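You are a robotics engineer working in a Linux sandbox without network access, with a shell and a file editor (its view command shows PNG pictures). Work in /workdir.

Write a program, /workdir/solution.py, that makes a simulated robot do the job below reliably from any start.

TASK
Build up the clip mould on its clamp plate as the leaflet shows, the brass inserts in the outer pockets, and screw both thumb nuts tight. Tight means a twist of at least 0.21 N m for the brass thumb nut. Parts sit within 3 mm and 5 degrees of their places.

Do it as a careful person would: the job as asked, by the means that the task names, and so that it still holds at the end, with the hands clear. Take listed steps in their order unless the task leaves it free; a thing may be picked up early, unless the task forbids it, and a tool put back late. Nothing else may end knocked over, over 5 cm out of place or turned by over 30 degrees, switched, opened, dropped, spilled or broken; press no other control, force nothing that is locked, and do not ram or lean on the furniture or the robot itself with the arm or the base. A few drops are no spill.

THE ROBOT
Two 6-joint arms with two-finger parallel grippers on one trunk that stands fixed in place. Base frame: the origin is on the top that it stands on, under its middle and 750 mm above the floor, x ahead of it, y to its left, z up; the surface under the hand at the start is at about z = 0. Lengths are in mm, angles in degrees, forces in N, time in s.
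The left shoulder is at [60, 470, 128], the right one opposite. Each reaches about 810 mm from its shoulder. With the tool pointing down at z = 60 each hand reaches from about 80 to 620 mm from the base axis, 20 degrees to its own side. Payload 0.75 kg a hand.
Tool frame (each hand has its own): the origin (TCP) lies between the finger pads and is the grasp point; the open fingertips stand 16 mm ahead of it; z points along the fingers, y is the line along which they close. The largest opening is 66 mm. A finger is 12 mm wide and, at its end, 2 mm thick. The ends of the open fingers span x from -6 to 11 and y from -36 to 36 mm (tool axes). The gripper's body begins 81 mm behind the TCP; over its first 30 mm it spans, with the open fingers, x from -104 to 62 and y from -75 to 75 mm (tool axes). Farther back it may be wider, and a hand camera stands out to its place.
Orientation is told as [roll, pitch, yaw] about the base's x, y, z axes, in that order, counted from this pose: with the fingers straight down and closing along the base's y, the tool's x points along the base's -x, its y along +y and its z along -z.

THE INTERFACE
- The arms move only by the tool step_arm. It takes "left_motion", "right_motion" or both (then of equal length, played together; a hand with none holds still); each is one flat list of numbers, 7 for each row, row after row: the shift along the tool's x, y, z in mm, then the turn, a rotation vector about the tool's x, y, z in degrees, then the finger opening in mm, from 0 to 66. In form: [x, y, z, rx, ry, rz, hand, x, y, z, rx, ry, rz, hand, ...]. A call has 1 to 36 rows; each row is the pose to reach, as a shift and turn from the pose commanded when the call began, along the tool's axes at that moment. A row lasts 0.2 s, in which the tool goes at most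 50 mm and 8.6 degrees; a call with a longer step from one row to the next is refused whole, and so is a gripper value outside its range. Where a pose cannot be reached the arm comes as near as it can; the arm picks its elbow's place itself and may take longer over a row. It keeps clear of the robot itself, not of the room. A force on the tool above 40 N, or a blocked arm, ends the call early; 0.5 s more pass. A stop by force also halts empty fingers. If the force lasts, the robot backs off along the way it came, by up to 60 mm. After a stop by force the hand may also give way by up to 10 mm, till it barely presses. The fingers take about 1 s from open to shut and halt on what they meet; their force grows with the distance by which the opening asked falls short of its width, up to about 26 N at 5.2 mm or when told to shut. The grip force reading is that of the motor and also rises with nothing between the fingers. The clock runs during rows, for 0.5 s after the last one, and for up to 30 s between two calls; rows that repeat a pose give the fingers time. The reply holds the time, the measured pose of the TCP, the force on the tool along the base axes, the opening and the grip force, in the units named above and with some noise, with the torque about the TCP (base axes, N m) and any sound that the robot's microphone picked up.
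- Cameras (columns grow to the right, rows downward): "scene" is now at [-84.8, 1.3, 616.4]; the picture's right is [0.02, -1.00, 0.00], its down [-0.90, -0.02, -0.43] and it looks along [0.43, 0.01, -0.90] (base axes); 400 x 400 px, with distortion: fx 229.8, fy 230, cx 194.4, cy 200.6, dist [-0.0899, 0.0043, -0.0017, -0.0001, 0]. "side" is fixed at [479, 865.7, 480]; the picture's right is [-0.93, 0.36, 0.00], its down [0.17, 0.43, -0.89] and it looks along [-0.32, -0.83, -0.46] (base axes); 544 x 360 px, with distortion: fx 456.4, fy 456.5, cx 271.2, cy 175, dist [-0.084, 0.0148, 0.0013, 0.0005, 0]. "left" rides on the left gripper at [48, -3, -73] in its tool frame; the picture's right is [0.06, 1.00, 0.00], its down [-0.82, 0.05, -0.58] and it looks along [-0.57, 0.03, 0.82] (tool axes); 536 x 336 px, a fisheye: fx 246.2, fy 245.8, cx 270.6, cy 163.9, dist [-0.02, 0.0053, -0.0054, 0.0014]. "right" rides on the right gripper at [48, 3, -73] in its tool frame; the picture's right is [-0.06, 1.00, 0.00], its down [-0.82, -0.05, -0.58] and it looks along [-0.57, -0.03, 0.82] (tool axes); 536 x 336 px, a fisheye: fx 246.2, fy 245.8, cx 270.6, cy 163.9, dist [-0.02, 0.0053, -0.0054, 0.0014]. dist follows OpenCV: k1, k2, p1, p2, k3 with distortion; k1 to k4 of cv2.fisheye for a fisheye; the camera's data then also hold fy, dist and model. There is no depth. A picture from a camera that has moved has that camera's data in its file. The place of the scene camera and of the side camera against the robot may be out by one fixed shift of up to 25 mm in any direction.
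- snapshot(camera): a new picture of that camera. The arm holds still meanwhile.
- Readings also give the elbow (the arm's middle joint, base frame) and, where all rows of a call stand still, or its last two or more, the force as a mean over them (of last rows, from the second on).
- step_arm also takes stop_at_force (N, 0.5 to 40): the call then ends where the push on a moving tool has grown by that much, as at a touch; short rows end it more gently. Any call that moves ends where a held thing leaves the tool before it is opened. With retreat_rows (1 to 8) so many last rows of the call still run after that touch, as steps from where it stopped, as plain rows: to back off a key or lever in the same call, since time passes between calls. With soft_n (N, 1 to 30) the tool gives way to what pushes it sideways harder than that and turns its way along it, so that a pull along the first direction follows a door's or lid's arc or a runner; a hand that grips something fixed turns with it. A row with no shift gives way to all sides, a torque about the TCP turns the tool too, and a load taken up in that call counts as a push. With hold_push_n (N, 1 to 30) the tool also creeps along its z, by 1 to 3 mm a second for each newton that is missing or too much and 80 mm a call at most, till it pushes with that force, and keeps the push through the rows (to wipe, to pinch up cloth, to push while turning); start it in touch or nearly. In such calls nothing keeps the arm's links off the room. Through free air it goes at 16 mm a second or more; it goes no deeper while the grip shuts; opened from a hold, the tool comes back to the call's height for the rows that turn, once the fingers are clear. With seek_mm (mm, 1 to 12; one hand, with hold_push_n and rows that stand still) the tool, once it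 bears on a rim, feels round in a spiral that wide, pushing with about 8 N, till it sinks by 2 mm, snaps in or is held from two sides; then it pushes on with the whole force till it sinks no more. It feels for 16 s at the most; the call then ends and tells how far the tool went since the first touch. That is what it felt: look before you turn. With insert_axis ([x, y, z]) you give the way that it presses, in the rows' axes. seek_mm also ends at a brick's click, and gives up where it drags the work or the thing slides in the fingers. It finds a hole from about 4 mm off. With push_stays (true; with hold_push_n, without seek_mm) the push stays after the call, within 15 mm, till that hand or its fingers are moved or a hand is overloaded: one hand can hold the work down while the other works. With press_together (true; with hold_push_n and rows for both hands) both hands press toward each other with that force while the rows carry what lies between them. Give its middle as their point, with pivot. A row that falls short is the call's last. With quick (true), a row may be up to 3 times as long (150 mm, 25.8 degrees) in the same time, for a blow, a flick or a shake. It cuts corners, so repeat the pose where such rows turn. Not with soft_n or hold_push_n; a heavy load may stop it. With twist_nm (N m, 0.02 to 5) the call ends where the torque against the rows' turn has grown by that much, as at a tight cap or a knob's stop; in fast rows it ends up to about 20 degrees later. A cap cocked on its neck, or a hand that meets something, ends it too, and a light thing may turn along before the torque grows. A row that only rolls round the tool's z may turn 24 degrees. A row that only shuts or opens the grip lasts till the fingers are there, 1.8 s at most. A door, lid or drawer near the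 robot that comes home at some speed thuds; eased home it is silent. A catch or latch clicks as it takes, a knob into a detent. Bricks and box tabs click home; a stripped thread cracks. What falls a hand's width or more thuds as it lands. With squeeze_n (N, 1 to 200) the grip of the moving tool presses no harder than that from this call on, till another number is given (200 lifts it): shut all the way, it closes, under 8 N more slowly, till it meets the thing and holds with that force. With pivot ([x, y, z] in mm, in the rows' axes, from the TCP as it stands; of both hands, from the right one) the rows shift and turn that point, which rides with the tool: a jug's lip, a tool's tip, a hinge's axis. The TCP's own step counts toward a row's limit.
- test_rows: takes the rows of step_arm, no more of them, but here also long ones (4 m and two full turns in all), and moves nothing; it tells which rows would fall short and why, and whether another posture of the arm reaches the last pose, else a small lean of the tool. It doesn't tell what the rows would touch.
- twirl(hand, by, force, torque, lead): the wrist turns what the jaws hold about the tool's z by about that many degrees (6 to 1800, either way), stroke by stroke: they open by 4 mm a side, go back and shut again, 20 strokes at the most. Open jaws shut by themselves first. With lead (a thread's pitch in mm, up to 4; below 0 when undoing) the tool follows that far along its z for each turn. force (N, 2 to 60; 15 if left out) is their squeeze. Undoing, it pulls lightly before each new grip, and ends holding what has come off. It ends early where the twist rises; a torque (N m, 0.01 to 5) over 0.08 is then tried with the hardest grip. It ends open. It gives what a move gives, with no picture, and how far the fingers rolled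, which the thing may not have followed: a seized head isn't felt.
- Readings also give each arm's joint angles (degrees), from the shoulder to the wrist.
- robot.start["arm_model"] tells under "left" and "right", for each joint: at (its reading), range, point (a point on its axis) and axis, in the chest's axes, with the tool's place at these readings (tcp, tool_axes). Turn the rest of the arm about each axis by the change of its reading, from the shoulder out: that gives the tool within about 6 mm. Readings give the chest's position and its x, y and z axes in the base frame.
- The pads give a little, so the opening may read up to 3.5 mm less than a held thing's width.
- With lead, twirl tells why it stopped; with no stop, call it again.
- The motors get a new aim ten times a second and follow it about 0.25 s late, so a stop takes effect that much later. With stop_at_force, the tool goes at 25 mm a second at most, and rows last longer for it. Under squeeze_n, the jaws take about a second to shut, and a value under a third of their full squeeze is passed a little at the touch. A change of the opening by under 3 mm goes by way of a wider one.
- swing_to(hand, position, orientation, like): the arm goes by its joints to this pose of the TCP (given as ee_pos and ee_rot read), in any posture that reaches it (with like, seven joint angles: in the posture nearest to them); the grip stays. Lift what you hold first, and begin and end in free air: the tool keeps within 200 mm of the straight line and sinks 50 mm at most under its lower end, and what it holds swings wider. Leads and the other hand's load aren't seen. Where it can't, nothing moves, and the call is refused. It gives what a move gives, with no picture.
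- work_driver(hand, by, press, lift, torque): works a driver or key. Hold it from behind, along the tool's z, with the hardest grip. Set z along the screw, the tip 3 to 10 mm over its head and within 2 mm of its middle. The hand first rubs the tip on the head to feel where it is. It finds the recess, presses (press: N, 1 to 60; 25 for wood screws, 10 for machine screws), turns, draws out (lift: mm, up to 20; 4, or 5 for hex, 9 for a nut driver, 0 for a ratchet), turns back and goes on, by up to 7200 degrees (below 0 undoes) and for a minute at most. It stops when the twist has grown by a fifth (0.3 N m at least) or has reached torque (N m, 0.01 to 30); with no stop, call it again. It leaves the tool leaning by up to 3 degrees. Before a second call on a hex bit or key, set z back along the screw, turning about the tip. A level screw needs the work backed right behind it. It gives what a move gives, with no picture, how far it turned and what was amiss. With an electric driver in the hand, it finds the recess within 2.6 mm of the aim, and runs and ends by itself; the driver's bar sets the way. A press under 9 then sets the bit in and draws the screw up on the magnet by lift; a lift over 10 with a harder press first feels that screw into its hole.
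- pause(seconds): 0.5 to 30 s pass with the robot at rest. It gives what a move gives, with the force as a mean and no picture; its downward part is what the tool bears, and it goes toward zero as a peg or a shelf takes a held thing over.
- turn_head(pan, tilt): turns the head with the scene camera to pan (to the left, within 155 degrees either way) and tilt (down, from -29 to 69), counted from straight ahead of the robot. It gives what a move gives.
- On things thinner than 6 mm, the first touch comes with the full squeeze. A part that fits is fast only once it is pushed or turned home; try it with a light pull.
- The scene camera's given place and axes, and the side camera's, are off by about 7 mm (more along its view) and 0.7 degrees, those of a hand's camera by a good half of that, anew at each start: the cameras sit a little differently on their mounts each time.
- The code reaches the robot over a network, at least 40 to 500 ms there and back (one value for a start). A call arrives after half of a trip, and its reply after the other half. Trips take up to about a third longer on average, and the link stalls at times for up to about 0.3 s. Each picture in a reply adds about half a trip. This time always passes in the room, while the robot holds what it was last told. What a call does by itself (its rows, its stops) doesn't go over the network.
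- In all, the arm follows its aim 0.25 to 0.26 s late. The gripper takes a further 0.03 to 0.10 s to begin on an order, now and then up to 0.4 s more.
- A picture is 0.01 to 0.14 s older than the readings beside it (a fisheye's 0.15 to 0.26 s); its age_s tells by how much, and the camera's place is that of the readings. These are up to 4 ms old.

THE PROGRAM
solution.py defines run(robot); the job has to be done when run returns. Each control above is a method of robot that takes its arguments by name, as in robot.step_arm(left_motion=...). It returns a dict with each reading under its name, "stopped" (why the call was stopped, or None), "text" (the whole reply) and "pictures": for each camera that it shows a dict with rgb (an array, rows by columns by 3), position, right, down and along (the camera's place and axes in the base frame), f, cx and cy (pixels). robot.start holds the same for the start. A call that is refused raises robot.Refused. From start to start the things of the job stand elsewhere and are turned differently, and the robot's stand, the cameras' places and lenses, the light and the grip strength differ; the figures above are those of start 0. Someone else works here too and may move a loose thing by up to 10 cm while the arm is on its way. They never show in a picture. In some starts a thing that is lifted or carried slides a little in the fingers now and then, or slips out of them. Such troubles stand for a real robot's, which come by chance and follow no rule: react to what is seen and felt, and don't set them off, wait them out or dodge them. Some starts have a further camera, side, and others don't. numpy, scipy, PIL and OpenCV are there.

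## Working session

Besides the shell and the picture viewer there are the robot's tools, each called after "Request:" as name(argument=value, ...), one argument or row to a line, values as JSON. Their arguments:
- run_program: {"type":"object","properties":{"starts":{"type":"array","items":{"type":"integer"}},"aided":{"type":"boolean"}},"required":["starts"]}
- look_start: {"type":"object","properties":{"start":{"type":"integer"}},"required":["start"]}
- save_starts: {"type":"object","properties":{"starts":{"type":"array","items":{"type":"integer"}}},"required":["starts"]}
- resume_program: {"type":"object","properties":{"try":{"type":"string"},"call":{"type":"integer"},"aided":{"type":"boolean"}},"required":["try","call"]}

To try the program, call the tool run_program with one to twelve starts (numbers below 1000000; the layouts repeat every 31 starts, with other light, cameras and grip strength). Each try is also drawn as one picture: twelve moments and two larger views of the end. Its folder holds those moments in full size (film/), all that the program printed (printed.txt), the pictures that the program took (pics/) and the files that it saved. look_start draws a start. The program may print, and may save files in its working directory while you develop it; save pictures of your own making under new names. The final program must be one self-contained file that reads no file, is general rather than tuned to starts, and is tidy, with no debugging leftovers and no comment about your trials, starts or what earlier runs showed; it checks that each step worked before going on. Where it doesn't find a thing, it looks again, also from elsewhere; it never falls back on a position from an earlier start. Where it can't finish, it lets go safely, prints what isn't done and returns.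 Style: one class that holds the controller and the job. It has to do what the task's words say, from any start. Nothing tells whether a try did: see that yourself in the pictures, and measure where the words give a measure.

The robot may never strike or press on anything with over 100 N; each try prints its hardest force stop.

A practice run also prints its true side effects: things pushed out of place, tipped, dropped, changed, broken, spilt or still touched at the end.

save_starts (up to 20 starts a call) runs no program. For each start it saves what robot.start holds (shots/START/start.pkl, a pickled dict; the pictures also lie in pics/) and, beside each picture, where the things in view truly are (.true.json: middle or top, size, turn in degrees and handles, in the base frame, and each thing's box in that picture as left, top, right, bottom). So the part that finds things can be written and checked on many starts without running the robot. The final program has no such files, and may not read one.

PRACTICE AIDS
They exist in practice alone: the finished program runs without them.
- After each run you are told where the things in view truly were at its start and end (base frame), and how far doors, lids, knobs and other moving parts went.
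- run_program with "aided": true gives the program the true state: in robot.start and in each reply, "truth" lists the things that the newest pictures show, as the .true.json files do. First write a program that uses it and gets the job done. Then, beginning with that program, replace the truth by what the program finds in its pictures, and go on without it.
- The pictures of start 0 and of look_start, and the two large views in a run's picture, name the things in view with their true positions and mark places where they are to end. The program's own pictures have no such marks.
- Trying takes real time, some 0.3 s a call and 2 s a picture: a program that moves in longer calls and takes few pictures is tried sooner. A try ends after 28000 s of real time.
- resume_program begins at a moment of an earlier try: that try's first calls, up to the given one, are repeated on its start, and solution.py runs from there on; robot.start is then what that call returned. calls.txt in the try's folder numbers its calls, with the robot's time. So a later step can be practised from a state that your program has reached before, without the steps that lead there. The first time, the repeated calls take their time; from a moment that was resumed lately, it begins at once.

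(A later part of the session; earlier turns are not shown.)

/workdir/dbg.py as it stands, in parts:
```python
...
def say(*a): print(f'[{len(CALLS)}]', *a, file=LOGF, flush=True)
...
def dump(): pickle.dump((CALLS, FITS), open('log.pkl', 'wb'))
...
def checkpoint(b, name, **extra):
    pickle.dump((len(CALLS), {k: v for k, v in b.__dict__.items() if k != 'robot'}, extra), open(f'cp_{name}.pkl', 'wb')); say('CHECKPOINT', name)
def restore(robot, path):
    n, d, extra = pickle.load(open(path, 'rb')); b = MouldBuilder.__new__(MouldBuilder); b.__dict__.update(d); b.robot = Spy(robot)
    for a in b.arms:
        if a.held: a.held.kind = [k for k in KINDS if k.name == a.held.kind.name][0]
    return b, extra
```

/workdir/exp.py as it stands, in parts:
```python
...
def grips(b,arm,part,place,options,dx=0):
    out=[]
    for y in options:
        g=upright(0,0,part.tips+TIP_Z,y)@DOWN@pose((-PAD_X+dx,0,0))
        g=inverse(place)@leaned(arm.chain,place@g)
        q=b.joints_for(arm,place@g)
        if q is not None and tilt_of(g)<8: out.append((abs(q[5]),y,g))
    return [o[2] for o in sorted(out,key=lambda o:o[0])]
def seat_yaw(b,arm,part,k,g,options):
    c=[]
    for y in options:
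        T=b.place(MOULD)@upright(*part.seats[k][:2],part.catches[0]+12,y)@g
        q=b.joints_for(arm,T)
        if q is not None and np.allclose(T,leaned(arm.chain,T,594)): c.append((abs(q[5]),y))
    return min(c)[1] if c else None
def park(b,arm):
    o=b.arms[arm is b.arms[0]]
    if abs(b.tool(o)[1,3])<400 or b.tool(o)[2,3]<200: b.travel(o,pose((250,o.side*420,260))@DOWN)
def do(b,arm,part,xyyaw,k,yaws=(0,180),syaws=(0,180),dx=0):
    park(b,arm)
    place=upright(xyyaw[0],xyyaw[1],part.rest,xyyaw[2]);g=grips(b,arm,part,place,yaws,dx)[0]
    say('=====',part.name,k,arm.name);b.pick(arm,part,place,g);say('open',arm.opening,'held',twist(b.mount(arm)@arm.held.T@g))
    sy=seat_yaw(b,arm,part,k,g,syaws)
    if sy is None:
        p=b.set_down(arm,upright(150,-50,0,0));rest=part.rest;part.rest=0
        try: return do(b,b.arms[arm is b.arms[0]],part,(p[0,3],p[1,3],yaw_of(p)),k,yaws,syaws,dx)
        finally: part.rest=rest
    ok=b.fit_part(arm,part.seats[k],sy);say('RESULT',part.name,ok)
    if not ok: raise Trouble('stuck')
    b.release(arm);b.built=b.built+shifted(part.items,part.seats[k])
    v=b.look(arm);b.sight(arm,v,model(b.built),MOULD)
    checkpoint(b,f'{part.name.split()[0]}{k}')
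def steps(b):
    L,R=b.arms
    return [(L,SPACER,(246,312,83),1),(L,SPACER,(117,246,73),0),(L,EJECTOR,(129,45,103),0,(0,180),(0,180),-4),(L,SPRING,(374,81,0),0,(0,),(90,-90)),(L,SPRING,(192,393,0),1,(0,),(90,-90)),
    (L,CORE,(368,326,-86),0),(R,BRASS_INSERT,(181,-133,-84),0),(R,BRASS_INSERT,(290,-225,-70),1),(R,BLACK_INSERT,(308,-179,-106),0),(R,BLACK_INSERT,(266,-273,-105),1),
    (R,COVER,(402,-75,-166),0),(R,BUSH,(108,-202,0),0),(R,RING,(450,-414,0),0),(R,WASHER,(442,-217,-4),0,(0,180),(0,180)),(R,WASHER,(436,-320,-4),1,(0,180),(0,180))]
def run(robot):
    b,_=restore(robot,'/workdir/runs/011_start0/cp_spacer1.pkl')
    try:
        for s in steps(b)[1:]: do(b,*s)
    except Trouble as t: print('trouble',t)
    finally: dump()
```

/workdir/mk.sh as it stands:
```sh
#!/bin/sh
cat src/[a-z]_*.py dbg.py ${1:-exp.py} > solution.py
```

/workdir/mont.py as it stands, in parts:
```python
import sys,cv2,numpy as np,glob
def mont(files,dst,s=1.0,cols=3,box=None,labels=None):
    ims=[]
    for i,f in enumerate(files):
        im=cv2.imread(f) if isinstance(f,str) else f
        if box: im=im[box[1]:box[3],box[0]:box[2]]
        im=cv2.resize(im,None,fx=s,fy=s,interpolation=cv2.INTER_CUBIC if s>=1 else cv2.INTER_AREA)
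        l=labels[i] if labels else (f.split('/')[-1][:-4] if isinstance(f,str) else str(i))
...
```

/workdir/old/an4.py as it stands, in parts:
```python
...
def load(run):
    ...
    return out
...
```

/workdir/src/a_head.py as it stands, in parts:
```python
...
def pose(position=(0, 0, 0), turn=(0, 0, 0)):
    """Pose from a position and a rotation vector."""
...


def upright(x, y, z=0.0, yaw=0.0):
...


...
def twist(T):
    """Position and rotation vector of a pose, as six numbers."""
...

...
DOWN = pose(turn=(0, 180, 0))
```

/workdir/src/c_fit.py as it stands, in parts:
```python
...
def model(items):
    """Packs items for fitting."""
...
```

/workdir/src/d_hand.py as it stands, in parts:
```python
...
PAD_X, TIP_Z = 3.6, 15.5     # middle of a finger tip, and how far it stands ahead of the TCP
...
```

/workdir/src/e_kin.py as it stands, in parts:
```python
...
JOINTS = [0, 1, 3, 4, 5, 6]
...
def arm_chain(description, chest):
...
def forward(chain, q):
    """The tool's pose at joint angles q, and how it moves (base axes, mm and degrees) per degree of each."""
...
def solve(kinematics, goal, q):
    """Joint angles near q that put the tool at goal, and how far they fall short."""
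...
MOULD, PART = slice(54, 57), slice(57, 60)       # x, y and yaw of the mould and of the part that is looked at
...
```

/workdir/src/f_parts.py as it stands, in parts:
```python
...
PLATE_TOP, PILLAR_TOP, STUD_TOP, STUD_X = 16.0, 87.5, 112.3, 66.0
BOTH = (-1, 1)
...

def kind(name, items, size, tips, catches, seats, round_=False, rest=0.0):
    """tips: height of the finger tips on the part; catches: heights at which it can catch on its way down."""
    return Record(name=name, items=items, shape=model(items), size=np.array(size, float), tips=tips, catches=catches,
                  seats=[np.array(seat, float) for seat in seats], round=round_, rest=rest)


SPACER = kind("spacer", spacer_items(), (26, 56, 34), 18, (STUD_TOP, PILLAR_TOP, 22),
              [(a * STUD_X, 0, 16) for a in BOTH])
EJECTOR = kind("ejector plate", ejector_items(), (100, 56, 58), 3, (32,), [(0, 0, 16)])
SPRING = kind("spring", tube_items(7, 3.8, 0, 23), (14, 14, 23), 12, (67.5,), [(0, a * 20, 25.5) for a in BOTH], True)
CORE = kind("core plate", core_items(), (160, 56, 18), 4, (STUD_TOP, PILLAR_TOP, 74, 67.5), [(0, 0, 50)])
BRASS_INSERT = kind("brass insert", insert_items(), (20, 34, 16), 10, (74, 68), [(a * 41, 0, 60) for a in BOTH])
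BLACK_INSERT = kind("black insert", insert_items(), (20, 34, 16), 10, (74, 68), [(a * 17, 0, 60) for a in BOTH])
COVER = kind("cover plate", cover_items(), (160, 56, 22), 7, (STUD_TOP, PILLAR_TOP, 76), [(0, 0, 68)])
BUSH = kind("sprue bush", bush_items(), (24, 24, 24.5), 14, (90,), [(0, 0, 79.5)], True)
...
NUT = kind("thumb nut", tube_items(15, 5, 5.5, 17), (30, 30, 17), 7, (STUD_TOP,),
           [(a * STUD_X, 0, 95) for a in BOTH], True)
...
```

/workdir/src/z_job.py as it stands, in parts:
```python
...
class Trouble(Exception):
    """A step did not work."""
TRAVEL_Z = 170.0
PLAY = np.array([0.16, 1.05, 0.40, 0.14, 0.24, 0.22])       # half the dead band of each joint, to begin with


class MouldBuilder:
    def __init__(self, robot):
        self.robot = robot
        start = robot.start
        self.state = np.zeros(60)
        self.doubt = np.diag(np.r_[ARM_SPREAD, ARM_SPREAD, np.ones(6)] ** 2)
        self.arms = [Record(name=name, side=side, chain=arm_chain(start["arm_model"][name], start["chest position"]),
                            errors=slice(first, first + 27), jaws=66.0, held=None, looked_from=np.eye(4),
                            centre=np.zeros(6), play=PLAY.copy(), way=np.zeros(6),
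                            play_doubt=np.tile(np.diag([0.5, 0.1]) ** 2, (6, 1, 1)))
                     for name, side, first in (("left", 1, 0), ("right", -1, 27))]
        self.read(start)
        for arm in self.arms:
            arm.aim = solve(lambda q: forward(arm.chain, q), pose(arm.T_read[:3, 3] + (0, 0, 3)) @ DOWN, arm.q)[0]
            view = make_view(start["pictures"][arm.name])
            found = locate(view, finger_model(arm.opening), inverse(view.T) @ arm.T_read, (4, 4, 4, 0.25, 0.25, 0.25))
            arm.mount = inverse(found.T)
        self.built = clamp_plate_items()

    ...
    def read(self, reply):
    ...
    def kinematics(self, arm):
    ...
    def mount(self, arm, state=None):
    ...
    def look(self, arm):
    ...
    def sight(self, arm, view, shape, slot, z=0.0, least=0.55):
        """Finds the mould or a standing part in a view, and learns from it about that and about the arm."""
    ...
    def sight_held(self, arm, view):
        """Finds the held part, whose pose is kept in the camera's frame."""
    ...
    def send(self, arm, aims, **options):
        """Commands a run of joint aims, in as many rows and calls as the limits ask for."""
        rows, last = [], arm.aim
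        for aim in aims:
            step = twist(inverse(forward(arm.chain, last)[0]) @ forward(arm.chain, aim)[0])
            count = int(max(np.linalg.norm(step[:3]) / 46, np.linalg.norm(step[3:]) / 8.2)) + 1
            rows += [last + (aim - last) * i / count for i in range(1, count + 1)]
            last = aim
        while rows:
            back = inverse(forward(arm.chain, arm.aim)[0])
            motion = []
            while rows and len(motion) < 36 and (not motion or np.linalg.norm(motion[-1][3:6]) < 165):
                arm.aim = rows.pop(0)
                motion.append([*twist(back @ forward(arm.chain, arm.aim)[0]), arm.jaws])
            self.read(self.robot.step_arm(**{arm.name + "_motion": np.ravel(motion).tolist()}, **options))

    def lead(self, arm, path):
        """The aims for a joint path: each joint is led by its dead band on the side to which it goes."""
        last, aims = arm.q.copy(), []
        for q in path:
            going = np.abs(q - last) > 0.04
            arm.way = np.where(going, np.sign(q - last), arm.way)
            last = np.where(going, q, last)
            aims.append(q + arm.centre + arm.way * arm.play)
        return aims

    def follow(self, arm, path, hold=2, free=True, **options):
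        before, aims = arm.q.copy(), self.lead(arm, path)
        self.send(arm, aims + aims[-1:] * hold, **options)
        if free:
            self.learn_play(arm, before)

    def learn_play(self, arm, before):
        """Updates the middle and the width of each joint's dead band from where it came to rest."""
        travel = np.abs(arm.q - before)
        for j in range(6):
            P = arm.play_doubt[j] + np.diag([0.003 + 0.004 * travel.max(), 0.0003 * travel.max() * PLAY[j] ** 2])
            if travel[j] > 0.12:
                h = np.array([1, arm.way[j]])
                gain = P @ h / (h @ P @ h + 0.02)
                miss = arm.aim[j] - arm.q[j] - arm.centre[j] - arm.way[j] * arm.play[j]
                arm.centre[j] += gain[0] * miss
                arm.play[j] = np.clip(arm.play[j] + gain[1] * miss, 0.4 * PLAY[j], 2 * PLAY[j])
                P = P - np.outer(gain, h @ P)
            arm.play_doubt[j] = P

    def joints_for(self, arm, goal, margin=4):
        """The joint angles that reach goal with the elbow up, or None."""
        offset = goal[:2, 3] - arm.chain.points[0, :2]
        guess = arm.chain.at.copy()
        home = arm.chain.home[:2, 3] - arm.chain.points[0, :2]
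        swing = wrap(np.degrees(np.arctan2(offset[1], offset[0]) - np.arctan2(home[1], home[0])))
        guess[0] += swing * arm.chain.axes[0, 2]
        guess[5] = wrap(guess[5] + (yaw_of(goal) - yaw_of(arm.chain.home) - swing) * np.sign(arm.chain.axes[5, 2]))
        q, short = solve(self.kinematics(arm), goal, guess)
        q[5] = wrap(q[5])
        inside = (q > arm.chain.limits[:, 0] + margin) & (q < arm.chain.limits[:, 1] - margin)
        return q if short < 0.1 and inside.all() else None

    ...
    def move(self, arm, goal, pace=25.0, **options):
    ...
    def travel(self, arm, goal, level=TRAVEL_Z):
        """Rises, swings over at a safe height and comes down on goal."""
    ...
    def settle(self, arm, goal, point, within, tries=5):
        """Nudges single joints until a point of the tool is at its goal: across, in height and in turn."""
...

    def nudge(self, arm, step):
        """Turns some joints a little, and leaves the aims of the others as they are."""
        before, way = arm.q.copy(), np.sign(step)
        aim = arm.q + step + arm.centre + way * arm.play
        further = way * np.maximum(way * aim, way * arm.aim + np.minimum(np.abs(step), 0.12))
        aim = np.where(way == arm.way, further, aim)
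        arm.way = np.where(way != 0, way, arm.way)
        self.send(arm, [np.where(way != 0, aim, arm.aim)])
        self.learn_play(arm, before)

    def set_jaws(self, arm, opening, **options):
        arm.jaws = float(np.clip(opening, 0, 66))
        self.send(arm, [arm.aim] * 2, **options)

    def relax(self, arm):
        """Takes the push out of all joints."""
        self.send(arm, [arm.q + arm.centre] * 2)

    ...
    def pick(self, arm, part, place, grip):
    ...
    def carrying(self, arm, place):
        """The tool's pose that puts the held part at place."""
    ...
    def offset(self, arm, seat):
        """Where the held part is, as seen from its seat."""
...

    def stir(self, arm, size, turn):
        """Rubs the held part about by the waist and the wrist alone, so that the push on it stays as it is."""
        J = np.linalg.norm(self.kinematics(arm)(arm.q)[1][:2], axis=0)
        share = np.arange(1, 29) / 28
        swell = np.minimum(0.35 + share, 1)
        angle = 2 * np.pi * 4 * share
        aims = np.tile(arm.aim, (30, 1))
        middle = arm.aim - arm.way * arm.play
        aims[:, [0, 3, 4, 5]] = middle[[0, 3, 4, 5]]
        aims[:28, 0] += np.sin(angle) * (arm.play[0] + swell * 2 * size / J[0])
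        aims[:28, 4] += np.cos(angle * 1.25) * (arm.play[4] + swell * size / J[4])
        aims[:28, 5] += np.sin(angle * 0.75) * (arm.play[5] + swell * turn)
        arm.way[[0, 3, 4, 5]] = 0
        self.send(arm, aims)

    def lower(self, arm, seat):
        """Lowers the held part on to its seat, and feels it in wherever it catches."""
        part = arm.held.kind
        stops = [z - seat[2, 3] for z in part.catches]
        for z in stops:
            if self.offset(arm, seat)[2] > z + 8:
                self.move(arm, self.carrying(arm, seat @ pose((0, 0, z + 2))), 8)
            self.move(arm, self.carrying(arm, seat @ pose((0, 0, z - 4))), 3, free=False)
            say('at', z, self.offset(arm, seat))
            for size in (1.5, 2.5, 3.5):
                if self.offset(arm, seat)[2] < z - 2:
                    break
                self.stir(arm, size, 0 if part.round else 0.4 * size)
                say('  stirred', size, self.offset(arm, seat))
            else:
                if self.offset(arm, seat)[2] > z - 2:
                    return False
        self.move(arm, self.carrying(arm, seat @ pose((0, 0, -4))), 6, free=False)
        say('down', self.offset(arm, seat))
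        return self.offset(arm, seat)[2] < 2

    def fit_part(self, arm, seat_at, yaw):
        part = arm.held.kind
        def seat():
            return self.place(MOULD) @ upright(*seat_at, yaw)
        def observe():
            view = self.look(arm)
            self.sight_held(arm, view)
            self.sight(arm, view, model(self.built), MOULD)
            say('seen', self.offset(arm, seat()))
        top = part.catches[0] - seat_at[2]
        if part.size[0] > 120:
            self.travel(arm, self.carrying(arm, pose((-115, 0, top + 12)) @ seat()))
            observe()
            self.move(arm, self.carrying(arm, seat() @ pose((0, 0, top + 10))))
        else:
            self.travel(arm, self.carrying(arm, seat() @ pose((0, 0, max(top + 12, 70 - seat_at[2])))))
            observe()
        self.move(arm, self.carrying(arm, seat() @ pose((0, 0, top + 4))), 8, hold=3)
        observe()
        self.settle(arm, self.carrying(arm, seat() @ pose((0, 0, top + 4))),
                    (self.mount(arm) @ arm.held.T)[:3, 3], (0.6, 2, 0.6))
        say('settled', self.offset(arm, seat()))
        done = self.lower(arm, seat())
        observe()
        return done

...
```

```bash
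cd /workdir; grep -v "  fit" runs/013_start0/dbg.txt
```

```text
[2] start aim-q [-0.07 -0.09 -0.45  0.   -0.14 -0.01] q [67.73 41.44 39.86 -0.1  99.55 67.69] F [-2.9 -7.3 -1.2]
[3] still1 aim-q [-0.08 -0.12 -0.42 -0.   -0.14 -0.01] q [67.74 41.47 39.83 -0.1  99.55 67.69] F [-3.1 -7.9 -0.8]
[4] still1 aim-q [-0.09 -0.16 -0.35  0.02 -0.16 -0.02] q [67.75 41.5  39.76 -0.12 99.57 67.7 ] F [-2.7 -5.7 -0.4]
[5] still1 aim-q [-0.09 -0.16 -0.35  0.02 -0.16 -0.02] q [67.75 41.51 39.77 -0.12 99.57 67.7 ] F [-3.2 -6.8  0.1]
[6] still1 aim-q [-0.1  -0.15 -0.38  0.01 -0.09 -0.02] q [67.76 41.5  39.8  -0.1  99.5  67.7 ] F [-1.9 -6.7 -1.4]
[7] still1 aim-q [-0.11 -0.16 -0.38  0.   -0.08 -0.02] q [67.77 41.51 39.79 -0.1  99.49 67.7 ] F [-2.  -5.5 -0.2]
[8] still1 aim-q [-0.11 -0.17 -0.38  0.   -0.08 -0.02] q [67.77 41.52 39.79 -0.1  99.49 67.7 ] F [-1.5 -5.8 -0.8]
[9] still10 aim-q [-0.1  -0.22 -0.34  0.01 -0.06 -0.02] q [67.76 41.57 39.76 -0.1  99.47 67.7 ] F [-1.1 -5.1 -0.7]
[10] still10 aim-q [-0.13 -0.26 -0.34  0.01 -0.05  0.  ] q [67.79 41.61 39.75 -0.11 99.46 67.68] F [-1.8 -3.9 -0.6]
[11] still10 aim-q [-0.13 -0.28 -0.34  0.01 -0.04  0.  ] q [67.79 41.63 39.75 -0.11 99.45 67.68] F [-1.  -4.8 -0.5]
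[12] pitch aim-q [-0.15 -0.32  0.04  0.01 -0.39 -0.  ] q [67.81 41.67 39.38 -0.11 99.6  67.68] F [ 0.5 -0.9  1.9]
[13] pitch aim-q [-0.16 -0.3  -0.18 -0.   -0.32 -0.01] q [67.82 41.65 39.59 -0.1  99.33 67.69] F [-1.2 -5.  -1.1]
[14] pitch aim-q [-0.14 -0.31 -0.75  0.01  0.23 -0.  ] q [67.8  41.65 40.16 -0.1  98.58 67.68] F [2.8 8.1 4.2]
[15] pitch aim-q [-0.15 -0.36 -0.86 -0.01  0.13 -0.01] q [67.81 41.71 40.27 -0.08 98.47 67.69] F [ -5.1 -11.   -4.4]
[16] pitch aim-q [-0.14 -0.32 -0.84  0.2   0.03 -0.02] q [67.8  41.67 40.26 -0.3  98.37 67.7 ] F [1.2 2.6 2.4]
[17] pitch aim-q [-0.13 -0.32 -0.46  0.13 -0.2  -0.02] q [67.79 41.66 39.88 -0.22 98.4  67.7 ] F [-0.4  3.3  2.2]
[18] pitch aim-q [-0.16 -0.35 -0.44  0.08 -0.14 -0.03] q [67.82 41.69 39.85 -0.18 98.15 67.71] F [1.3 4.3 2.5]
[19] pitch aim-q [-0.16 -0.34 -0.47  0.08 -0.28 -0.03] q [67.82 41.69 39.88 -0.18 98.09 67.71] F [-3.1 -6.9 -2.2]
[20] pitch+hold aim-q [-0.13 -0.34 -0.46  0.02 -0.08 -0.03] q [67.79 41.69 39.87 -0.12 98.09 67.71] F [-2.6 -5.3 -1.9]
[21] pitch+hold aim-q [-0.12 -0.37 -0.38  0.01 -0.08 -0.02] q [67.78 41.72 39.8  -0.11 98.29 67.7 ] F [ -4.2 -10.2  -3.9]
[22] pitch+hold aim-q [-0.13 -0.36 -1.    0.09  0.3  -0.03] q [67.79 41.71 40.42 -0.19 98.11 67.71] F [4.1 9.3 4.2]
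[23] pitch+hold aim-q [-0.13 -0.34 -1.07  0.09  0.52 -0.03] q [67.79 41.69 40.48 -0.19 98.09 67.71] F [3.4 8.7 3.3]
[24] shoulder aim-q [-0.13  0.51 -0.74  0.1   0.01 -0.02] q [67.79 42.84 40.16 -0.2  98.6  67.7 ] F [-2.7 -6.3 -0.2]
[25] shoulder aim-q [-0.12 -1.51 -0.27  0.1  -0.11 -0.02] q [67.78 42.86 39.68 -0.2  98.72 67.7 ] F [-3.8 -7.1 -5.3]
[26] shoulder aim-q [-0.14  0.27 -0.04  0.01 -0.06 -0.03] q [67.8  43.08 39.45 -0.11 98.67 67.71] F [0.5 2.7 3.3]
[27] shoulder aim-q [-0.1  -1.74 -0.04  0.02 -0.26 -0.02] q [67.76 43.09 39.46 -0.12 98.87 67.7 ] F [-2.8 -6.7 -4.8]
[28] shoulder hold aim-q [-0.13  0.23 -0.07  0.19 -0.07 -0.02] q [67.79 43.12 39.49 -0.29 98.67 67.7 ] F [-0.3 -1.6  2.8]
[29] shoulder hold aim-q [-0.1  -1.77 -0.16  0.2   0.04 -0.01] q [67.76 43.12 39.58 -0.3  98.57 67.69] F [ 6.5 15.9  4.1]
[30] shoulder hold aim-q [-0.12 -0.08  0.1   0.09 -0.4  -0.02] q [67.78 43.43 39.31 -0.19 99.   67.7 ] F [-3.2 -6.7  0. ]
[31] shoulder hold aim-q [-0.12 -2.05  0.02  0.11 -0.2  -0.02] q [67.78 43.4  39.4  -0.2  98.81 67.7 ] F [ 5.3 13.9  2.6]
[32] elbow aim-q [-0.13 -2.05 -0.5   0.09  0.1  -0.02] q [67.79 43.39 40.21 -0.19 98.51 67.7 ] F [ 7.6 18.6  3.1]
[33] elbow aim-q [-0.14 -1.84 -0.76  0.1   0.22 -0.02] q [67.8  43.19 40.77 -0.19 98.39 67.71] F [ 7.3 18.7  2.4]
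[34] elbow aim-q [-0.12 -1.79 -0.64  0.09  0.13 -0.02] q [67.78 43.14 40.95 -0.18 98.48 67.7 ] F [ 1.4  5.6 -1.7]
[35] elbow aim-q [-0.12 -1.7  -1.08  0.09  0.48 -0.02] q [67.78 43.05 41.7  -0.19 98.12 67.7 ] F [ 3.6 10.8  0.5]
[36] elbow aim-q [-0.12 -1.67 -0.81  0.09  0.49 -0.02] q [67.78 43.01 41.72 -0.19 98.11 67.7 ] F [ 5.5 13.   1.2]
[37] elbow aim-q [-0.12 -1.66 -0.47  0.09  0.23 -0.01] q [67.78 43.01 41.68 -0.19 98.38 67.69] F [ 4.9 13.8  1.6]
[38] elbow aim-q [-0.1  -1.65 -0.46  0.1   0.23 -0.01] q [67.76 43.   41.98 -0.2  98.38 67.69] F [ 6.1 16.8  3. ]
[39] elbow aim-q [-0.11 -1.59 -0.48  0.09  0.19 -0.01] q [67.77 42.94 42.3  -0.19 98.42 67.69] F [ 6.3 13.4  0.9]
[40] roll aim-q [-0.11 -1.59 -0.5   0.09  0.02  0.56] q [67.77 42.94 42.31 -0.18 98.59 72.12] F [ 1.7  3.5 -1.4]
[41] roll aim-q [-0.13 -1.59 -0.89  0.08  0.33 -0.24] q [67.79 42.94 42.7  -0.18 98.28 67.92] F [ 0.8  1.9 -2.6]
[42] roll aim-q [-0.11 -1.57 -0.87  0.08  0.34  0.46] q [67.77 42.92 42.69 -0.18 98.27 72.22] F [ 1.6  4.3 -1.1]
[43] roll aim-q [-0.11 -1.56 -0.87  0.01  0.34 -0.34] q [67.77 42.91 42.68 -0.1  98.27 68.02] F [ 5.7 16.7  2.8]
```

```bash
cd /workdir; cat > sid.py <<'E'
from dev import *
st=pickle.load(open('shots/0/start.pkl','rb'))
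C1=pickle.load(open('runs/011_start0/log.pkl','rb'))[0][:43];C2=pickle.load(open('runs/012_start0/log.pkl','rb'))[0]
for r,h in enumerate(('left','right')):
    c=arm_chain(st['arm_model'][h],st['chest position'])
    T=pose(np.array(st[h+'_ee_pos'])+(0,0,3))@DOWN; q0=np.array(st[h+'_joint angles'])[JOINTS]; aim=q0.copy();way=np.zeros(6);A=[];Y=[];Wt=[];JJ=[]
    print(st[h+'_ee_pos'],st[h+'_ee_rot'],st['arm_model'][h]['tcp'],st['arm_model'][h]['tool_axes'])
    for i,(n,kw,rep) in enumerate(C1+C2):
        if h+'_motion' not in kw: continue
        m=np.reshape(kw[h+'_motion'],(-1,7))
        for row in m:
            a=solve(lambda q:forward(c,q),T@pose(row[:3],row[3:6]),aim)[0];way=np.where(abs(a-aim)>0.03,np.sign(a-aim),way);aim=a
        T=T@pose(m[-1,:3],m[-1,3:6]); q=np.array(rep[h+'_joint angles'])[JOINTS];k=i-42
        F,J=forward(c,q);Ji=np.linalg.inv(J);p=F[:3,3]-(300,0,100)
        G=np.eye(6);G[:3,3:]=np.radians(np.cross(np.eye(3),p)).T
        l2=np.sin(np.radians(q[1]+q[2]+11));l1=0.55*np.sin(np.radians(q[1]+11))+0.45*l2
        core=h=='left' and 129<=k<=149; lever=-J[2]*57.3/500
        if h=='left' and 95<=k<=96: q0=q;continue
        for j in range(6):
            if abs(q[j]-q0[j])>0.5 and len(m)!=30:
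                a=np.zeros(36);o=6*(h=='left' and k>96)
                a[o:o+6]=-(Ji@G)[j];a[12+j]=1;a[18+j]=way[j]
                if j==1: a[24]=l1;a[25]=way[j]*l1
                if j==2: a[26]=l2-1;a[27]=way[j]*(l2-1)
                if core and j in(1,2): a[27+j]=lever[j];a[29+j]=lever[j]*way[j]
                A.append(a);Y.append(aim[j]-q[j]);Wt.append(1/np.hypot(.1,.7*np.linalg.norm(Ji[j,:3])));JJ.append(j)
        q0=q
    A=np.array(A);Y=np.array(Y);W0=np.array(Wt);W=W0;JJ=np.array(JJ)
    sd=np.r_[[5,5,5,1,1,1],[20]*3,[5]*3,[.02,1,1,.1,.1,.02],[1]*6,[3,3,.5,.3],[2]*8]
    for it in range(6):
        H=(A.T*W**2)@A+np.diag(1/sd**2);x=np.linalg.solve(H,(A.T*W**2)@Y);e=Y-A@x;W=W0/np.sqrt(1+(e*W0/2)**2)
    s=np.sqrt(np.diag(np.linalg.inv(H)))
    for nm,sl in (('X',slice(0,6)),('X2',slice(6,12)),('c',slice(12,18)),('p',slice(18,24)),('load',slice(24,28)),('core',slice(28,32))): print(h,nm,x[sl],s[sl])
    print([f'{np.std(e[JJ==j]):.2f}/{np.std((e*W0)[JJ==j]):.1f}({(JJ==j).sum()})' for j in range(6)])
E
python sid.py
```

```text
[336.9, 110.6, 260.7] [0.6, 0.4, 0.0] [337.0, 110.5, 132.7] [[-1.0, -0.0002, 0.0068], [-0.0001, 0.9999, 0.0105], [-0.0068, 0.0105, -0.9999]]
left X [-0.28  0.61  4.77 -0.29 -0.21  0.03] [0.46 0.29 0.7  0.06 0.08 0.05]
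left X2 [-3.03 -1.58 27.04 -0.5  -0.91 -0.26] [0.77 0.47 0.72 0.07 0.08 0.1 ]
left c [-0.    0.12 -0.21  0.06 -0.1   0.  ] [0.02 0.1  0.11 0.06 0.07 0.02]
left p [0.16 0.38 0.41 0.03 0.26 0.1 ] [0.04 0.08 0.06 0.04 0.03 0.03]
left load [-1.93  0.98  0.01 -0.01] [0.14 0.14 0.27 0.22]
left core [-0.62 -0.24  0.4   0.12] [0.16 0.23 0.15 0.21]
['0.15/0.8(26)', '0.31/1.6(56)', '0.26/1.0(66)', '0.14/1.4(16)', '0.27/1.4(67)', '0.21/1.4(33)']
[316.8, -158.5, 261.9] [-0.5, 0.5, 0.1] [316.6, -158.8, 133.8] [[-1.0, -0.0016, 0.0082], [-0.0017, 1.0, -0.009], [-0.0082, -0.009, -0.9999]]
right X [-1.16 -1.27  4.3   0.32 -0.17 -0.  ] [0.55 0.38 0.86 0.08 0.09 0.06]
right X2 [0. 0. 0. 0. 0. 0.] [20. 20. 20.  5.  5.  5.]
right c [-0.    0.1  -0.05  0.09 -0.13  0.  ] [0.02 0.18 0.13 0.08 0.08 0.02]
right p [ 0.11  0.35  0.41 -0.01  0.22  0.17] [0.05 0.17 0.07 0.04 0.04 0.04]
right load [-2.25  1.09  0.06 -0.07] [0.27 0.27 0.35 0.26]
right core [0. 0. 0. 0.] [2. 2. 2. 2.]
['0.15/1.0(13)', '0.54/2.8(26)', '0.33/1.1(36)', '0.09/0.9(9)', '0.31/1.5(37)', '0.21/1.4(14)']
```

```bash
cd /workdir; python - <<'E'
s=open('src/z_job.py').read()
s=s.replace('''PLAY = np.array([0.16, 1.05, 0.40, 0.14, 0.24, 0.22])       # half the dead band of each joint, to begin with
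''','''
# A joint stops short of its aim by a sag and half a dead band, both of which grow with the load on the
# shoulder. These are learnt along with the error in the pose that the robot holds as its command.
COMMAND, SAGS, PLAYS, BY_LOAD = slice(0, 6), slice(6, 12), slice(12, 18), slice(18, 20)
FRICTION = np.array([0] * 6 + [0, 0.1, -0.13, 0.05, -0.11, 0] + [0.14, 0.37, 0.41, 0.08, 0.24, 0.18] + [-2.05, 1.0])
FRICTION_SPREAD = np.array([2, 2, 3, 0.4, 0.4, 0.2] + [0.02, 0.3, 0.2, 0.08, 0.1, 0.02]
                           + [0.05, 0.2, 0.12, 0.04, 0.08, 0.06] + [0.5, 0.3])
''')
s=s.replace('''                            centre=np.zeros(6), play=PLAY.copy(), way=np.zeros(6),
                            play_doubt=np.tile(np.diag([0.5, 0.1]) ** 2, (6, 1, 1)))''','''                            way=np.zeros(6), friction=FRICTION.copy(), friction_doubt=np.diag(FRICTION_SPREAD ** 2))''')
s=s.replace("arm.T_read[:3, 3] + (0, 0, 3)","arm.T_read[:3, 3] + (0, 0, 7)")
a=s.index('            self.read(self.robot.step_arm(');b=s.index('    def joints_for(')
s=s[:a]+'''            self.read(self.robot.step_arm(**{arm.name + "_motion": np.ravel(motion).tolist()}, **options))
            reason = self.reply.get("stopped") or next((key for key in self.reply if "out of reach" in key), None)
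            if reason:
                self.lose_command(arm)
                raise Trouble(reason)

    def lose_command(self, arm):
        """After a call that went its own way, guesses the robot's command from where the arm is."""
        arm.aim, arm.way = arm.q + self.band(arm, arm.q)[0], np.zeros(6)
        arm.friction_doubt[COMMAND, COMMAND] += np.diag([8, 8, 12, 1.2, 1.2, 0.6]) ** 2

    def load(self, arm, q):
        upper, fore = np.sin(np.radians([q[1] + 11, q[1] + q[2] + 11]))
        return (0.55 * upper + 0.45 * fore) * (1 + (arm.held.kind.weight if arm.held else 0))

    def band(self, arm, q):
        """The middle and the half width of each joint's dead band, in the posture q."""
        sag, play = np.outer(arm.friction[BY_LOAD] * self.load(arm, q), np.arange(6) == 1)
        return arm.friction[SAGS] + sag, np.maximum(arm.friction[PLAYS] + play, 0.03)

    def lead(self, arm, path):
        """The aims for a joint path: each joint is led by its dead band on the side to which it goes."""
        last, aims = arm.q.copy(), []
        for q in path:
            going = np.abs(q - last) > 0.04
            arm.way = np.where(going, np.sign(q - last), arm.way)
            last = np.where(going, q, last)
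            sag, play = self.band(arm, q)
            aims.append(q + sag + arm.way * play)
        return aims

    def follow(self, arm, path, hold=2, free=True, **options):
        before, aims = arm.q.copy(), self.lead(arm, path)
        self.send(arm, aims + aims[-1:] * hold, **options)
        if free:
            self.learn_friction(arm, before)

    def learn_friction(self, arm, before):
        """Learns from where the joints that moved have come to rest."""
        went = np.abs(arm.q - before) > 0.4
        if not went.any():
            return
        T, J = forward(arm.chain, arm.q)
        per_move, lever = np.linalg.inv(J), np.eye(6)
        lever[:3, 3:] = np.radians(np.cross(np.eye(3), T[:3, 3] - (300, 0, 100))).T
        by_load = np.outer(np.arange(6) == 1, (1, arm.way[1])) * self.load(arm, arm.q)
        H = np.c_[-per_move @ lever, np.eye(6), np.diag(arm.way), by_load][went]
        sag, play = self.band(arm, arm.q)
        miss = (arm.aim - arm.q - sag - arm.way * play)[went]
        P = arm.friction_doubt + np.diag(FRICTION_SPREAD ** 2) * 0.002
        S = H @ P @ H.T + (0.6 * per_move[:, :3] @ per_move[:, :3].T + 0.02 * np.eye(6))[np.ix_(went, went)]
        S *= max(1, miss @ np.linalg.solve(S, miss) / 20)
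        gain = P @ H.T @ np.linalg.inv(S)
        arm.friction, arm.friction_doubt = arm.friction + gain @ miss, P - gain @ H @ P
        arm.aim = arm.aim + per_move @ lever @ arm.friction[COMMAND]
        arm.friction[COMMAND] = 0

'''+s[b:]
a=s.index('    def nudge(');b=s.index('    def set_jaws(')
s=s[:a]+'''    def nudge(self, arm, step):
        """Turns some joints a little, and leaves the aims of the others as they are."""
        way, (sag, play) = np.sign(step), self.band(arm, arm.q)
        aim = arm.q + step + sag + way * play
        further = way * np.maximum(way * aim, way * arm.aim + np.minimum(np.abs(step), 0.12))
        aim = np.where(way == arm.way, further, aim)
        arm.way = np.where(way != 0, way, arm.way)
        self.send(arm, [np.where(way != 0, aim, arm.aim)])

'''+s[b:]
s=s.replace("self.send(arm, [arm.q + arm.centre] * 2)","self.send(arm, [arm.q + self.band(arm, arm.q)[0]] * 2)")
a=s.index('    def stir(');b=s.index('    def lower(')
s=s[:a]+'''    def stir(self, arm, size, turn):
        """Bears down by the shoulder, and rubs the held part about by the waist and the wrist."""
        J = self.kinematics(arm)(arm.q)[1]
        across, (sag, play) = np.linalg.norm(J[:2], axis=0), self.band(arm, arm.q)
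        share = np.arange(1, 29) / 28
        swell = np.minimum(0.35 + share, 1)
        angle = 2 * np.pi * 4 * share
        aims = np.tile(arm.q + sag, (30, 1))
        aims[:, 1] += play[1] + (2.5 + size) / abs(J[2, 1])
        aims[:28, 0] += np.sin(angle) * (play[0] + swell * 2 * size / across[0])
        aims[:28, 4] += np.cos(angle * 1.25) * (play[4] + swell * size / across[4])
        aims[:28, 5] += np.sin(angle * 0.75) * (play[5] + swell * turn)
        arm.way = np.array([0, 1, 0, 0, 0, 0.0])
        self.send(arm, aims)

'''+s[b:]
s=s.replace("top + 4","top + 6").replace("(0.6, 2, 0.6))","(0.8, 4, 0.7), 3)").replace("top + 12","top + 15")
open('src/z_job.py','w').write(s)
s=open('src/f_parts.py').read()
s=s.replace("round_=False, rest=0.0):","round_=False, rest=0.0, weight=0.0):").replace("round=round_, rest=rest)","round=round_, rest=rest, weight=weight)")
s=s.replace("[(a * STUD_X, 0, 16) for a in BOTH])","[(a * STUD_X, 0, 16) for a in BOTH], weight=0.1)").replace("(32,), [(0, 0, 16)])","(32,), [(0, 0, 16)], weight=0.15)").replace("[(0, 0, 50)])","[(0, 0, 50)], weight=0.35)").replace("[(0, 0, 68)])","[(0, 0, 68)], weight=0.45)")
open('src/f_parts.py','w').write(s)
s=open('exp.py').read()
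s=s.replace('''    b,_=restore(robot,'/workdir/runs/011_start0/cp_spacer1.pkl')
    try:
        for s in steps(b)[1:]: do(b,*s)''','''    b,_=restore(robot,'/workdir/runs/012_start0/cp_brass0.pkl')
    for a in b.arms: a.friction=FRICTION.copy();a.friction_doubt=np.diag(FRICTION_SPREAD**2);b.lose_command(a)
    try:
        for s in steps(b)[7:]: do(b,*s)''').replace("    checkpoint(b,f'{part","    say('friction',arm.friction[6:])\n    checkpoint(b,f'{part")
open('exp.py','w').write(s)
E
./mk.sh; sed -n 225,228p runs/012_start0/calls.txt; head -3 runs/012_start0/calls.txt; wc -l runs/012_start0/calls.txt
```

```text
225 393.7 s step_arm
226 393.8 s snapshot
227 397.6 s step_arm
228 397.7 s snapshot
1 4.0 s step_arm
2 6.6 s step_arm
3 6.7 s snapshot
249 runs/012_start0/calls.txt
```

Request:
resume_program(
  try="012_start0",
  call=226,
)

```text
start 0: the program ran to its end; ended at 669 s after 183 calls; force stops 0; side effects: none; picture: runs/014_start0/film.png
truly, at the start (base frame, mm): blue spacer block middle [246.0, 312.0, 17.0], turned 83.0 degrees; yellow return spring middle [374.0, 81.0, 12.0], turned 87.0 degrees; thick black washer middle [442.0, -217.0, 16.0], turned -94.0 degrees; blue spacer block middle [117.0, 246.0, 17.0], turned 73.0 degrees; yellow return spring middle [192.0, 393.0, 12.0], turned -96.0 degrees; thick black washer middle [436.0, -320.0, 16.0], turned -94.0 degrees; red ejector plate middle [129.0, 45.0, 29.0], turned 103.0 degrees; pocketed core plate middle [368.0, 326.0, 9.0], turned -86.0 degrees; brass core insert middle [181.0, -133.0, 8.0], turned -84.0 degrees; black core insert middle [308.0, -179.0, 8.0], turned -106.0 degrees; black core insert middle [266.0, -273.0, 8.0], turned -105.0 degrees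; brass core insert middle [290.0, -225.0, 8.0], turned -70.0 degrees; cavity cover plate middle [402.0, -75.0, 11.0], turned -166.0 degrees; copper sprue bush middle [108.0, -202.0, 12.0], turned -5.0 degrees; steel locating ring middle [450.0, -414.0, 5.0], turned 18.0 degrees; brass thumb nut middle [344.0, -357.0, 9.0], turned -36.0 degrees
truly, at the end (base frame, mm): blue spacer block middle [265.0, 66.0, 33.0], turned 90.0 degrees; yellow return spring middle [285.0, -1.0, 38.0], turned 88.0 degrees; thick black washer middle [265.0, -66.0, 93.0], turned 0.0 degrees; blue spacer block middle [265.0, -66.0, 33.0], turned 90.0 degrees; yellow return spring middle [245.0, 1.0, 38.0], turned -112.0 degrees; thick black washer middle [266.0, 66.0, 93.0], turned -180.0 degrees; red ejector plate middle [265.0, 0.0, 45.0], turned 90.0 degrees; pocketed core plate middle [265.0, 0.0, 59.0], turned -90.0 degrees; brass core insert middle [265.0, -42.0, 68.0], turned -90.0 degrees; black core insert middle [264.0, -18.0, 68.0], turned -90.0 degrees; black core insert middle [265.0, 16.0, 68.0], turned -90.0 degrees; brass core insert middle [265.0, 41.0, 68.0], turned -90.0 degrees; cavity cover plate middle [265.0, 0.0, 79.0], turned -90.0 degrees; copper sprue bush middle [266.0, 0.0, 91.0], turned 84.0 degrees; steel locating ring middle [266.0, 0.0, 95.0], turned 106.0 degrees; brass thumb nut middle [344.0, -357.0, 9.0], turned -36.0 degrees
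```

```bash
cd /workdir; grep -v "  fit" runs/014_start0/dbg.txt
```

```text
[0] ===== brass insert 1 right
[5] gripping at [ 0.07 -0.73 -0.94  0.12 -0.05 -0.08]
[8] open 33.8 held [-0.09  0.12  0.57 -0.16 -1.26  0.07]
[10] seen [-2.28  1.9  27.34  0.09  0.11 -0.31]
[12] seen [ 0.49  1.14 20.66  0.23 -0.11 -0.14]
[13] settled [ 0.39  0.61 20.3   0.21 -0.11 -0.11]
[14] at 14.0 [-0.24  0.56 11.04  0.28  0.02 -0.03]
[15] at 8.0 [-0.49  0.21  5.66  0.03  0.14  0.  ]
[16] down [-0.63  0.33 -0.95 -0.05  0.03  0.1 ]
[17] seen [-0.38  0.33 -0.74  0.1   0.22  0.36]
[17] RESULT brass insert True
[21] friction [-0.    0.16 -0.19  0.06 -0.07  0.    0.15  0.46  0.31  0.06  0.14  0.15 -1.75  0.76]
[21] CHECKPOINT brass1
[21] ===== black insert 0 right
[26] gripping at [ 1.06 -0.65 -0.08 -0.1   0.16  0.  ]
[29] open 33.8 held [-1.26  0.11 -0.65 -0.25 -0.91  0.21]
[31] seen [-0.39 -0.16 27.49  0.19  0.35 -0.13]
[33] seen [-0.16  0.23 20.44  0.04 -0.27 -0.1 ]
[33] settled [-0.16  0.23 20.44  0.04 -0.27 -0.1 ]
[34] at 14.0 [ 0.17  1.2  10.53 -0.   -0.15 -0.13]
[35] at 8.0 [-0.74  0.06  4.83  0.05  0.11 -0.09]
[36] down [-0.66 -0.7  -1.18  0.03  0.23 -0.06]
[37] seen [-0.19 -0.39 -0.1   0.07  2.51 -0.04]
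[37] RESULT black insert True
[41] friction [-0.   -0.04 -0.16  0.07 -0.08 -0.    0.14  0.47  0.38  0.05  0.14  0.11 -1.68  0.77]
[41] CHECKPOINT black0
[41] ===== black insert 1 right
[46] gripping at [-0.26 -0.24 -0.57 -0.19 -0.01 -0.05]
[49] open 33.8 held [-0.03  0.08  0.2  -0.41 -0.76 -0.01]
[51] seen [ 1.56  0.94 28.59 -0.21  0.26  0.17]
[53] seen [-0.26  1.36 20.37 -0.17  0.32  0.15]
[55] settled [ 0.23 -0.22 18.56  0.04 -0.18  0.17]
[56] at 14.0 [-0.15  0.58 10.38 -0.08 -0.22 -0.03]
[57] at 8.0 [-0.27  0.81  6.41 -0.06 -0.02 -0.15]
[58]   stirred 1.5 [-0.87 -0.34  0.05 -0.42 -0.51 -0.11]
[59] down [-0.61  0.3  -0.97 -0.    0.3  -0.1 ]
[60] seen [-0.64  0.11 -0.28  0.03  1.26  0.01]
[60] RESULT black insert True
[64] friction [-0.   -0.09 -0.23  0.07 -0.1   0.    0.14  0.52  0.38  0.04  0.18  0.11 -1.74  0.72]
[64] CHECKPOINT black1
[64] ===== cover plate 0 right
[69] gripping at [-0.83 -0.43 -0.98  0.06 -0.21  0.02]
[72] open 55.9 held [ 0.4   0.18  0.39 -0.05  0.15 -0.12]
[74] seen [   0.54 -115.59   57.26   -0.23   -0.42    0.18]
[77] seen [ 2.06  0.25 48.96  0.28 -0.2   0.09]
[79] settled [ 0.23 -0.4  49.22  0.24 -0.1   0.03]
[80] at 44.30000000000001 [ 0.61 -0.31 40.03 -0.14 -0.18  0.05]
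[82] at 19.500000000000014 [-0.28  0.28 15.83  0.1   0.15 -0.06]
[83] at 8.000000000000014 [-0.32  0.57  4.43  0.14  0.11 -0.03]
[84] down [-0.3   0.51 -0.29  0.16 -0.01  0.07]
[85] seen [-0.14  0.48 -0.14  0.15  0.02 -0.04]
[85] RESULT cover plate True
[89] friction [-0.   -0.06 -0.26  0.06 -0.1  -0.    0.13  0.5   0.4   0.05  0.17  0.12 -1.76  0.74]
[89] CHECKPOINT cover0
[89] ===== sprue bush 0 right
[94] gripping at [-0.51  0.51 -1.03  0.14  0.2   0.03]
[97] open 22.7 held [ 0.39  0.21  0.7   0.14  0.04 -0.02]
[99] seen [ 0.08 -0.4  37.42 -0.59 -0.27 -0.29]
[101] seen [ 0.24 -0.31 16.76  0.15  0.03 -0.29]
[101] settled [ 0.24 -0.31 16.76  0.15  0.03 -0.29]
[102] at 10.500000000000014 [ 0.67  0.31  4.97  0.09 -0.   -0.01]
[103] down [ 1.22  0.45 -2.25  0.07 -0.11  0.07]
[104] seen [ 0.99  0.35 -2.14  0.16  0.65  0.08]
[104] RESULT sprue bush True
[108] friction [ 0.   -0.16 -0.2   0.04 -0.09 -0.    0.14  0.5   0.43  0.04  0.18  0.11 -1.63  0.7 ]
[108] CHECKPOINT sprue0
[108] ===== locating ring 0 right
[113] gripping at [ 0.3  -0.34 -0.74 -0.05  0.13 -0.01]
[116] open 45.9 held [-1.43  0.34 -1.12  0.08  0.42  0.07]
[118] seen [ 0.24  0.08 27.27 -0.07  1.66 -0.07]
[120] seen [ 0.11 -0.51 16.83  0.37  0.35 -0.05]
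[120] settled [ 0.11 -0.51 16.83  0.37  0.35 -0.05]
[121] at 14.000000000000014 [ 0.53 -0.8  10.02  0.1   0.01 -0.03]
[122] down [ 0.24 -0.58  0.27 -0.2  -0.16 -0.03]
[123] seen [ 0.02 -0.59  0.89 -0.05 -0.73 -0.04]
[123] RESULT locating ring True
[127] friction [ 0.   -0.14 -0.23  0.03 -0.09 -0.    0.13  0.58  0.42  0.04  0.2   0.1  -1.67  0.71]
[127] CHECKPOINT locating0
[127] ===== washer 0 right
[133] gripping at [ 0.39 -0.    0.53 -0.12 -0.04 -0.  ]
[136] open 24.8 held [-0.68  0.15 -0.93 -0.12 -0.13 -0.14]
[138] seen [-0.64  0.62 33.63 -0.29  0.47  0.14]
[140] seen [-0.58  0.1  26.14 -0.24  0.26  0.02]
[140] settled [-0.58  0.1  26.14 -0.24  0.26  0.02]
[141] at 22.30000000000001 [ 0.12 -0.11 18.81 -0.16  0.15 -0.02]
[142] down [-0.01  0.06 -0.1  -0.19  0.13 -0.04]
[143] seen [ 0.22 -0.12 -0.34 -0.17  0.32 -0.02]
[143] RESULT washer True
[147] friction [ 0.   -0.14 -0.23  0.02 -0.09  0.    0.12  0.59  0.4   0.04  0.18  0.1  -1.67  0.72]
[147] CHECKPOINT washer0
[147] ===== washer 1 right
[152] gripping at [-0.41 -1.05 -0.82 -0.02  0.06  0.12]
[155] open 24.8 held [ 0.24  0.29 -0.61 -0.1  -0.42 -0.17]
[159] set down [0.69 0.9  0.34 0.06 0.04 0.19]
[163] ===== washer 1 left
[168] gripping at [ 1.03  0.36  0.56 -0.15  0.21  0.25]
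[171] open 24.8 held [-1.1   0.26 -0.27  0.1  -0.44 -0.42]
[173] seen [ 0.22 -1.9  34.99 -0.13  0.65  0.32]
[175] seen [-0.28 -0.87 27.54 -0.06  0.22 -0.19]
[176] settled [-0.72 -0.19 27.51 -0.07  0.21 -0.25]
[177] at 22.30000000000001 [ 0.67  0.35 18.61 -0.17  0.22 -0.21]
[178] down [ 0.44  0.54 -1.24 -0.16  0.08 -0.16]
[179] seen [ 0.65  0.34 -1.24 -0.17  0.08 -0.16]
[179] RESULT washer True
[183] friction [ 0.    0.13 -0.17  0.06 -0.11  0.    0.14  0.38  0.41  0.08  0.24  0.16 -1.75  1.  ]
[183] CHECKPOINT washer1
```

```bash
cd /workdir; cat >> exp.py <<'E'
def run(robot):
    b,_=restore(robot,'/workdir/runs/014_start0/cp_washer1.pkl');L,R=b.arms
    try:
        arm=R;part=NUT;park(b,arm)
        place=upright(344,-357,0,0);g=grips(b,arm,part,place,(0,180),PAD_X)[0]
        b.pick(arm,part,place,g);say('open',arm.opening,'held',twist(b.mount(arm)@arm.held.T@g))
        sy=seat_yaw(b,arm,part,0,g,(0,90,180,270))
        def seat(): return b.place(MOULD)@upright(*part.seats[0],sy)
        def observe():
            view=b.look(arm);b.sight_held(arm,view);b.sight(arm,view,model(b.built),MOULD);say('seen',b.offset(arm,seat()))
        top=STUD_TOP-95
        b.travel(arm,b.carrying(arm,seat()@pose((0,0,top+15))));observe()
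        b.move(arm,b.carrying(arm,seat()@pose((0,0,top+6))),8,hold=3);observe()
        b.settle(arm,b.carrying(arm,seat()@pose((0,0,top+6))),(0,0,8),(.6,4,.7),3);say('settled',b.offset(arm,seat()))
        checkpoint(b,'hover',sy=sy)
        b.move(arm,b.carrying(arm,seat()@pose((0,0,top-6))),3,free=False);observe()
        b.stir(arm,1.0,0);observe()
        checkpoint(b,'on',sy=sy)
        for i in range(3):
            rep=b.robot.twirl(hand='right',by=720,lead=1.5,torque=0.3,force=15);b.read(rep);say(rep['text'][-600:] if i else rep['text']);say(b.offset(arm,seat()),arm.q,arm.opening);b.look(arm)
        checkpoint(b,'tw',sy=sy)
    except Trouble as t: print('trouble',t)
    finally: dump()
E
./mk.sh; wc -l runs/014_start0/calls.txt
```

```text
409 runs/014_start0/calls.txt
```

Request:
resume_program(
  try="014_start0",
  call=409,
)

```text
start 0: the program ran to its end; ended at 860 s after 23 calls; force stops 0; side effects: none; picture: runs/015_start0/film.png
truly, at the start (base frame, mm): blue spacer block middle [246.0, 312.0, 17.0], turned 83.0 degrees; yellow return spring middle [374.0, 81.0, 12.0], turned 87.0 degrees; thick black washer middle [442.0, -217.0, 16.0], turned -94.0 degrees; blue spacer block middle [117.0, 246.0, 17.0], turned 73.0 degrees; yellow return spring middle [192.0, 393.0, 12.0], turned -96.0 degrees; thick black washer middle [436.0, -320.0, 16.0], turned -94.0 degrees; red ejector plate middle [129.0, 45.0, 29.0], turned 103.0 degrees; pocketed core plate middle [368.0, 326.0, 9.0], turned -86.0 degrees; brass core insert middle [181.0, -133.0, 8.0], turned -84.0 degrees; black core insert middle [308.0, -179.0, 8.0], turned -106.0 degrees; black core insert middle [266.0, -273.0, 8.0], turned -105.0 degrees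; brass core insert middle [290.0, -225.0, 8.0], turned -70.0 degrees; cavity cover plate middle [402.0, -75.0, 11.0], turned -166.0 degrees; copper sprue bush middle [108.0, -202.0, 12.0], turned -5.0 degrees; steel locating ring middle [450.0, -414.0, 5.0], turned 18.0 degrees; brass thumb nut middle [344.0, -357.0, 9.0], turned -36.0 degrees
truly, at the end (base frame, mm): blue spacer block middle [265.0, 66.0, 33.0], turned 90.0 degrees; yellow return spring middle [285.0, -1.0, 38.0], turned 88.0 degrees; thick black washer middle [265.0, -67.0, 93.0], turned 0.0 degrees; blue spacer block middle [265.0, -66.0, 33.0], turned 90.0 degrees; thick black washer middle [265.0, 67.0, 93.0], turned -180.0 degrees; red ejector plate middle [265.0, 0.0, 45.0], turned 90.0 degrees; pocketed core plate middle [265.0, 0.0, 59.0], turned -90.0 degrees; brass core insert middle [264.0, -41.0, 68.0], turned -90.0 degrees; black core insert middle [264.0, -17.0, 68.0], turned -90.0 degrees; black core insert middle [265.0, 16.0, 68.0], turned -90.0 degrees; brass core insert middle [265.0, 41.0, 68.0], turned -90.0 degrees; cavity cover plate middle [265.0, 0.0, 79.0], turned -90.0 degrees; copper sprue bush middle [266.0, -1.0, 91.0], turned 85.0 degrees; steel locating ring middle [266.0, 0.0, 95.0], turned 106.0 degrees; brass thumb nut middle [265.0, -66.0, 110.0], turned -109.0 degrees; brass thumb nut middle [151.0, -363.0, 9.0], turned 46.0 degrees
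```

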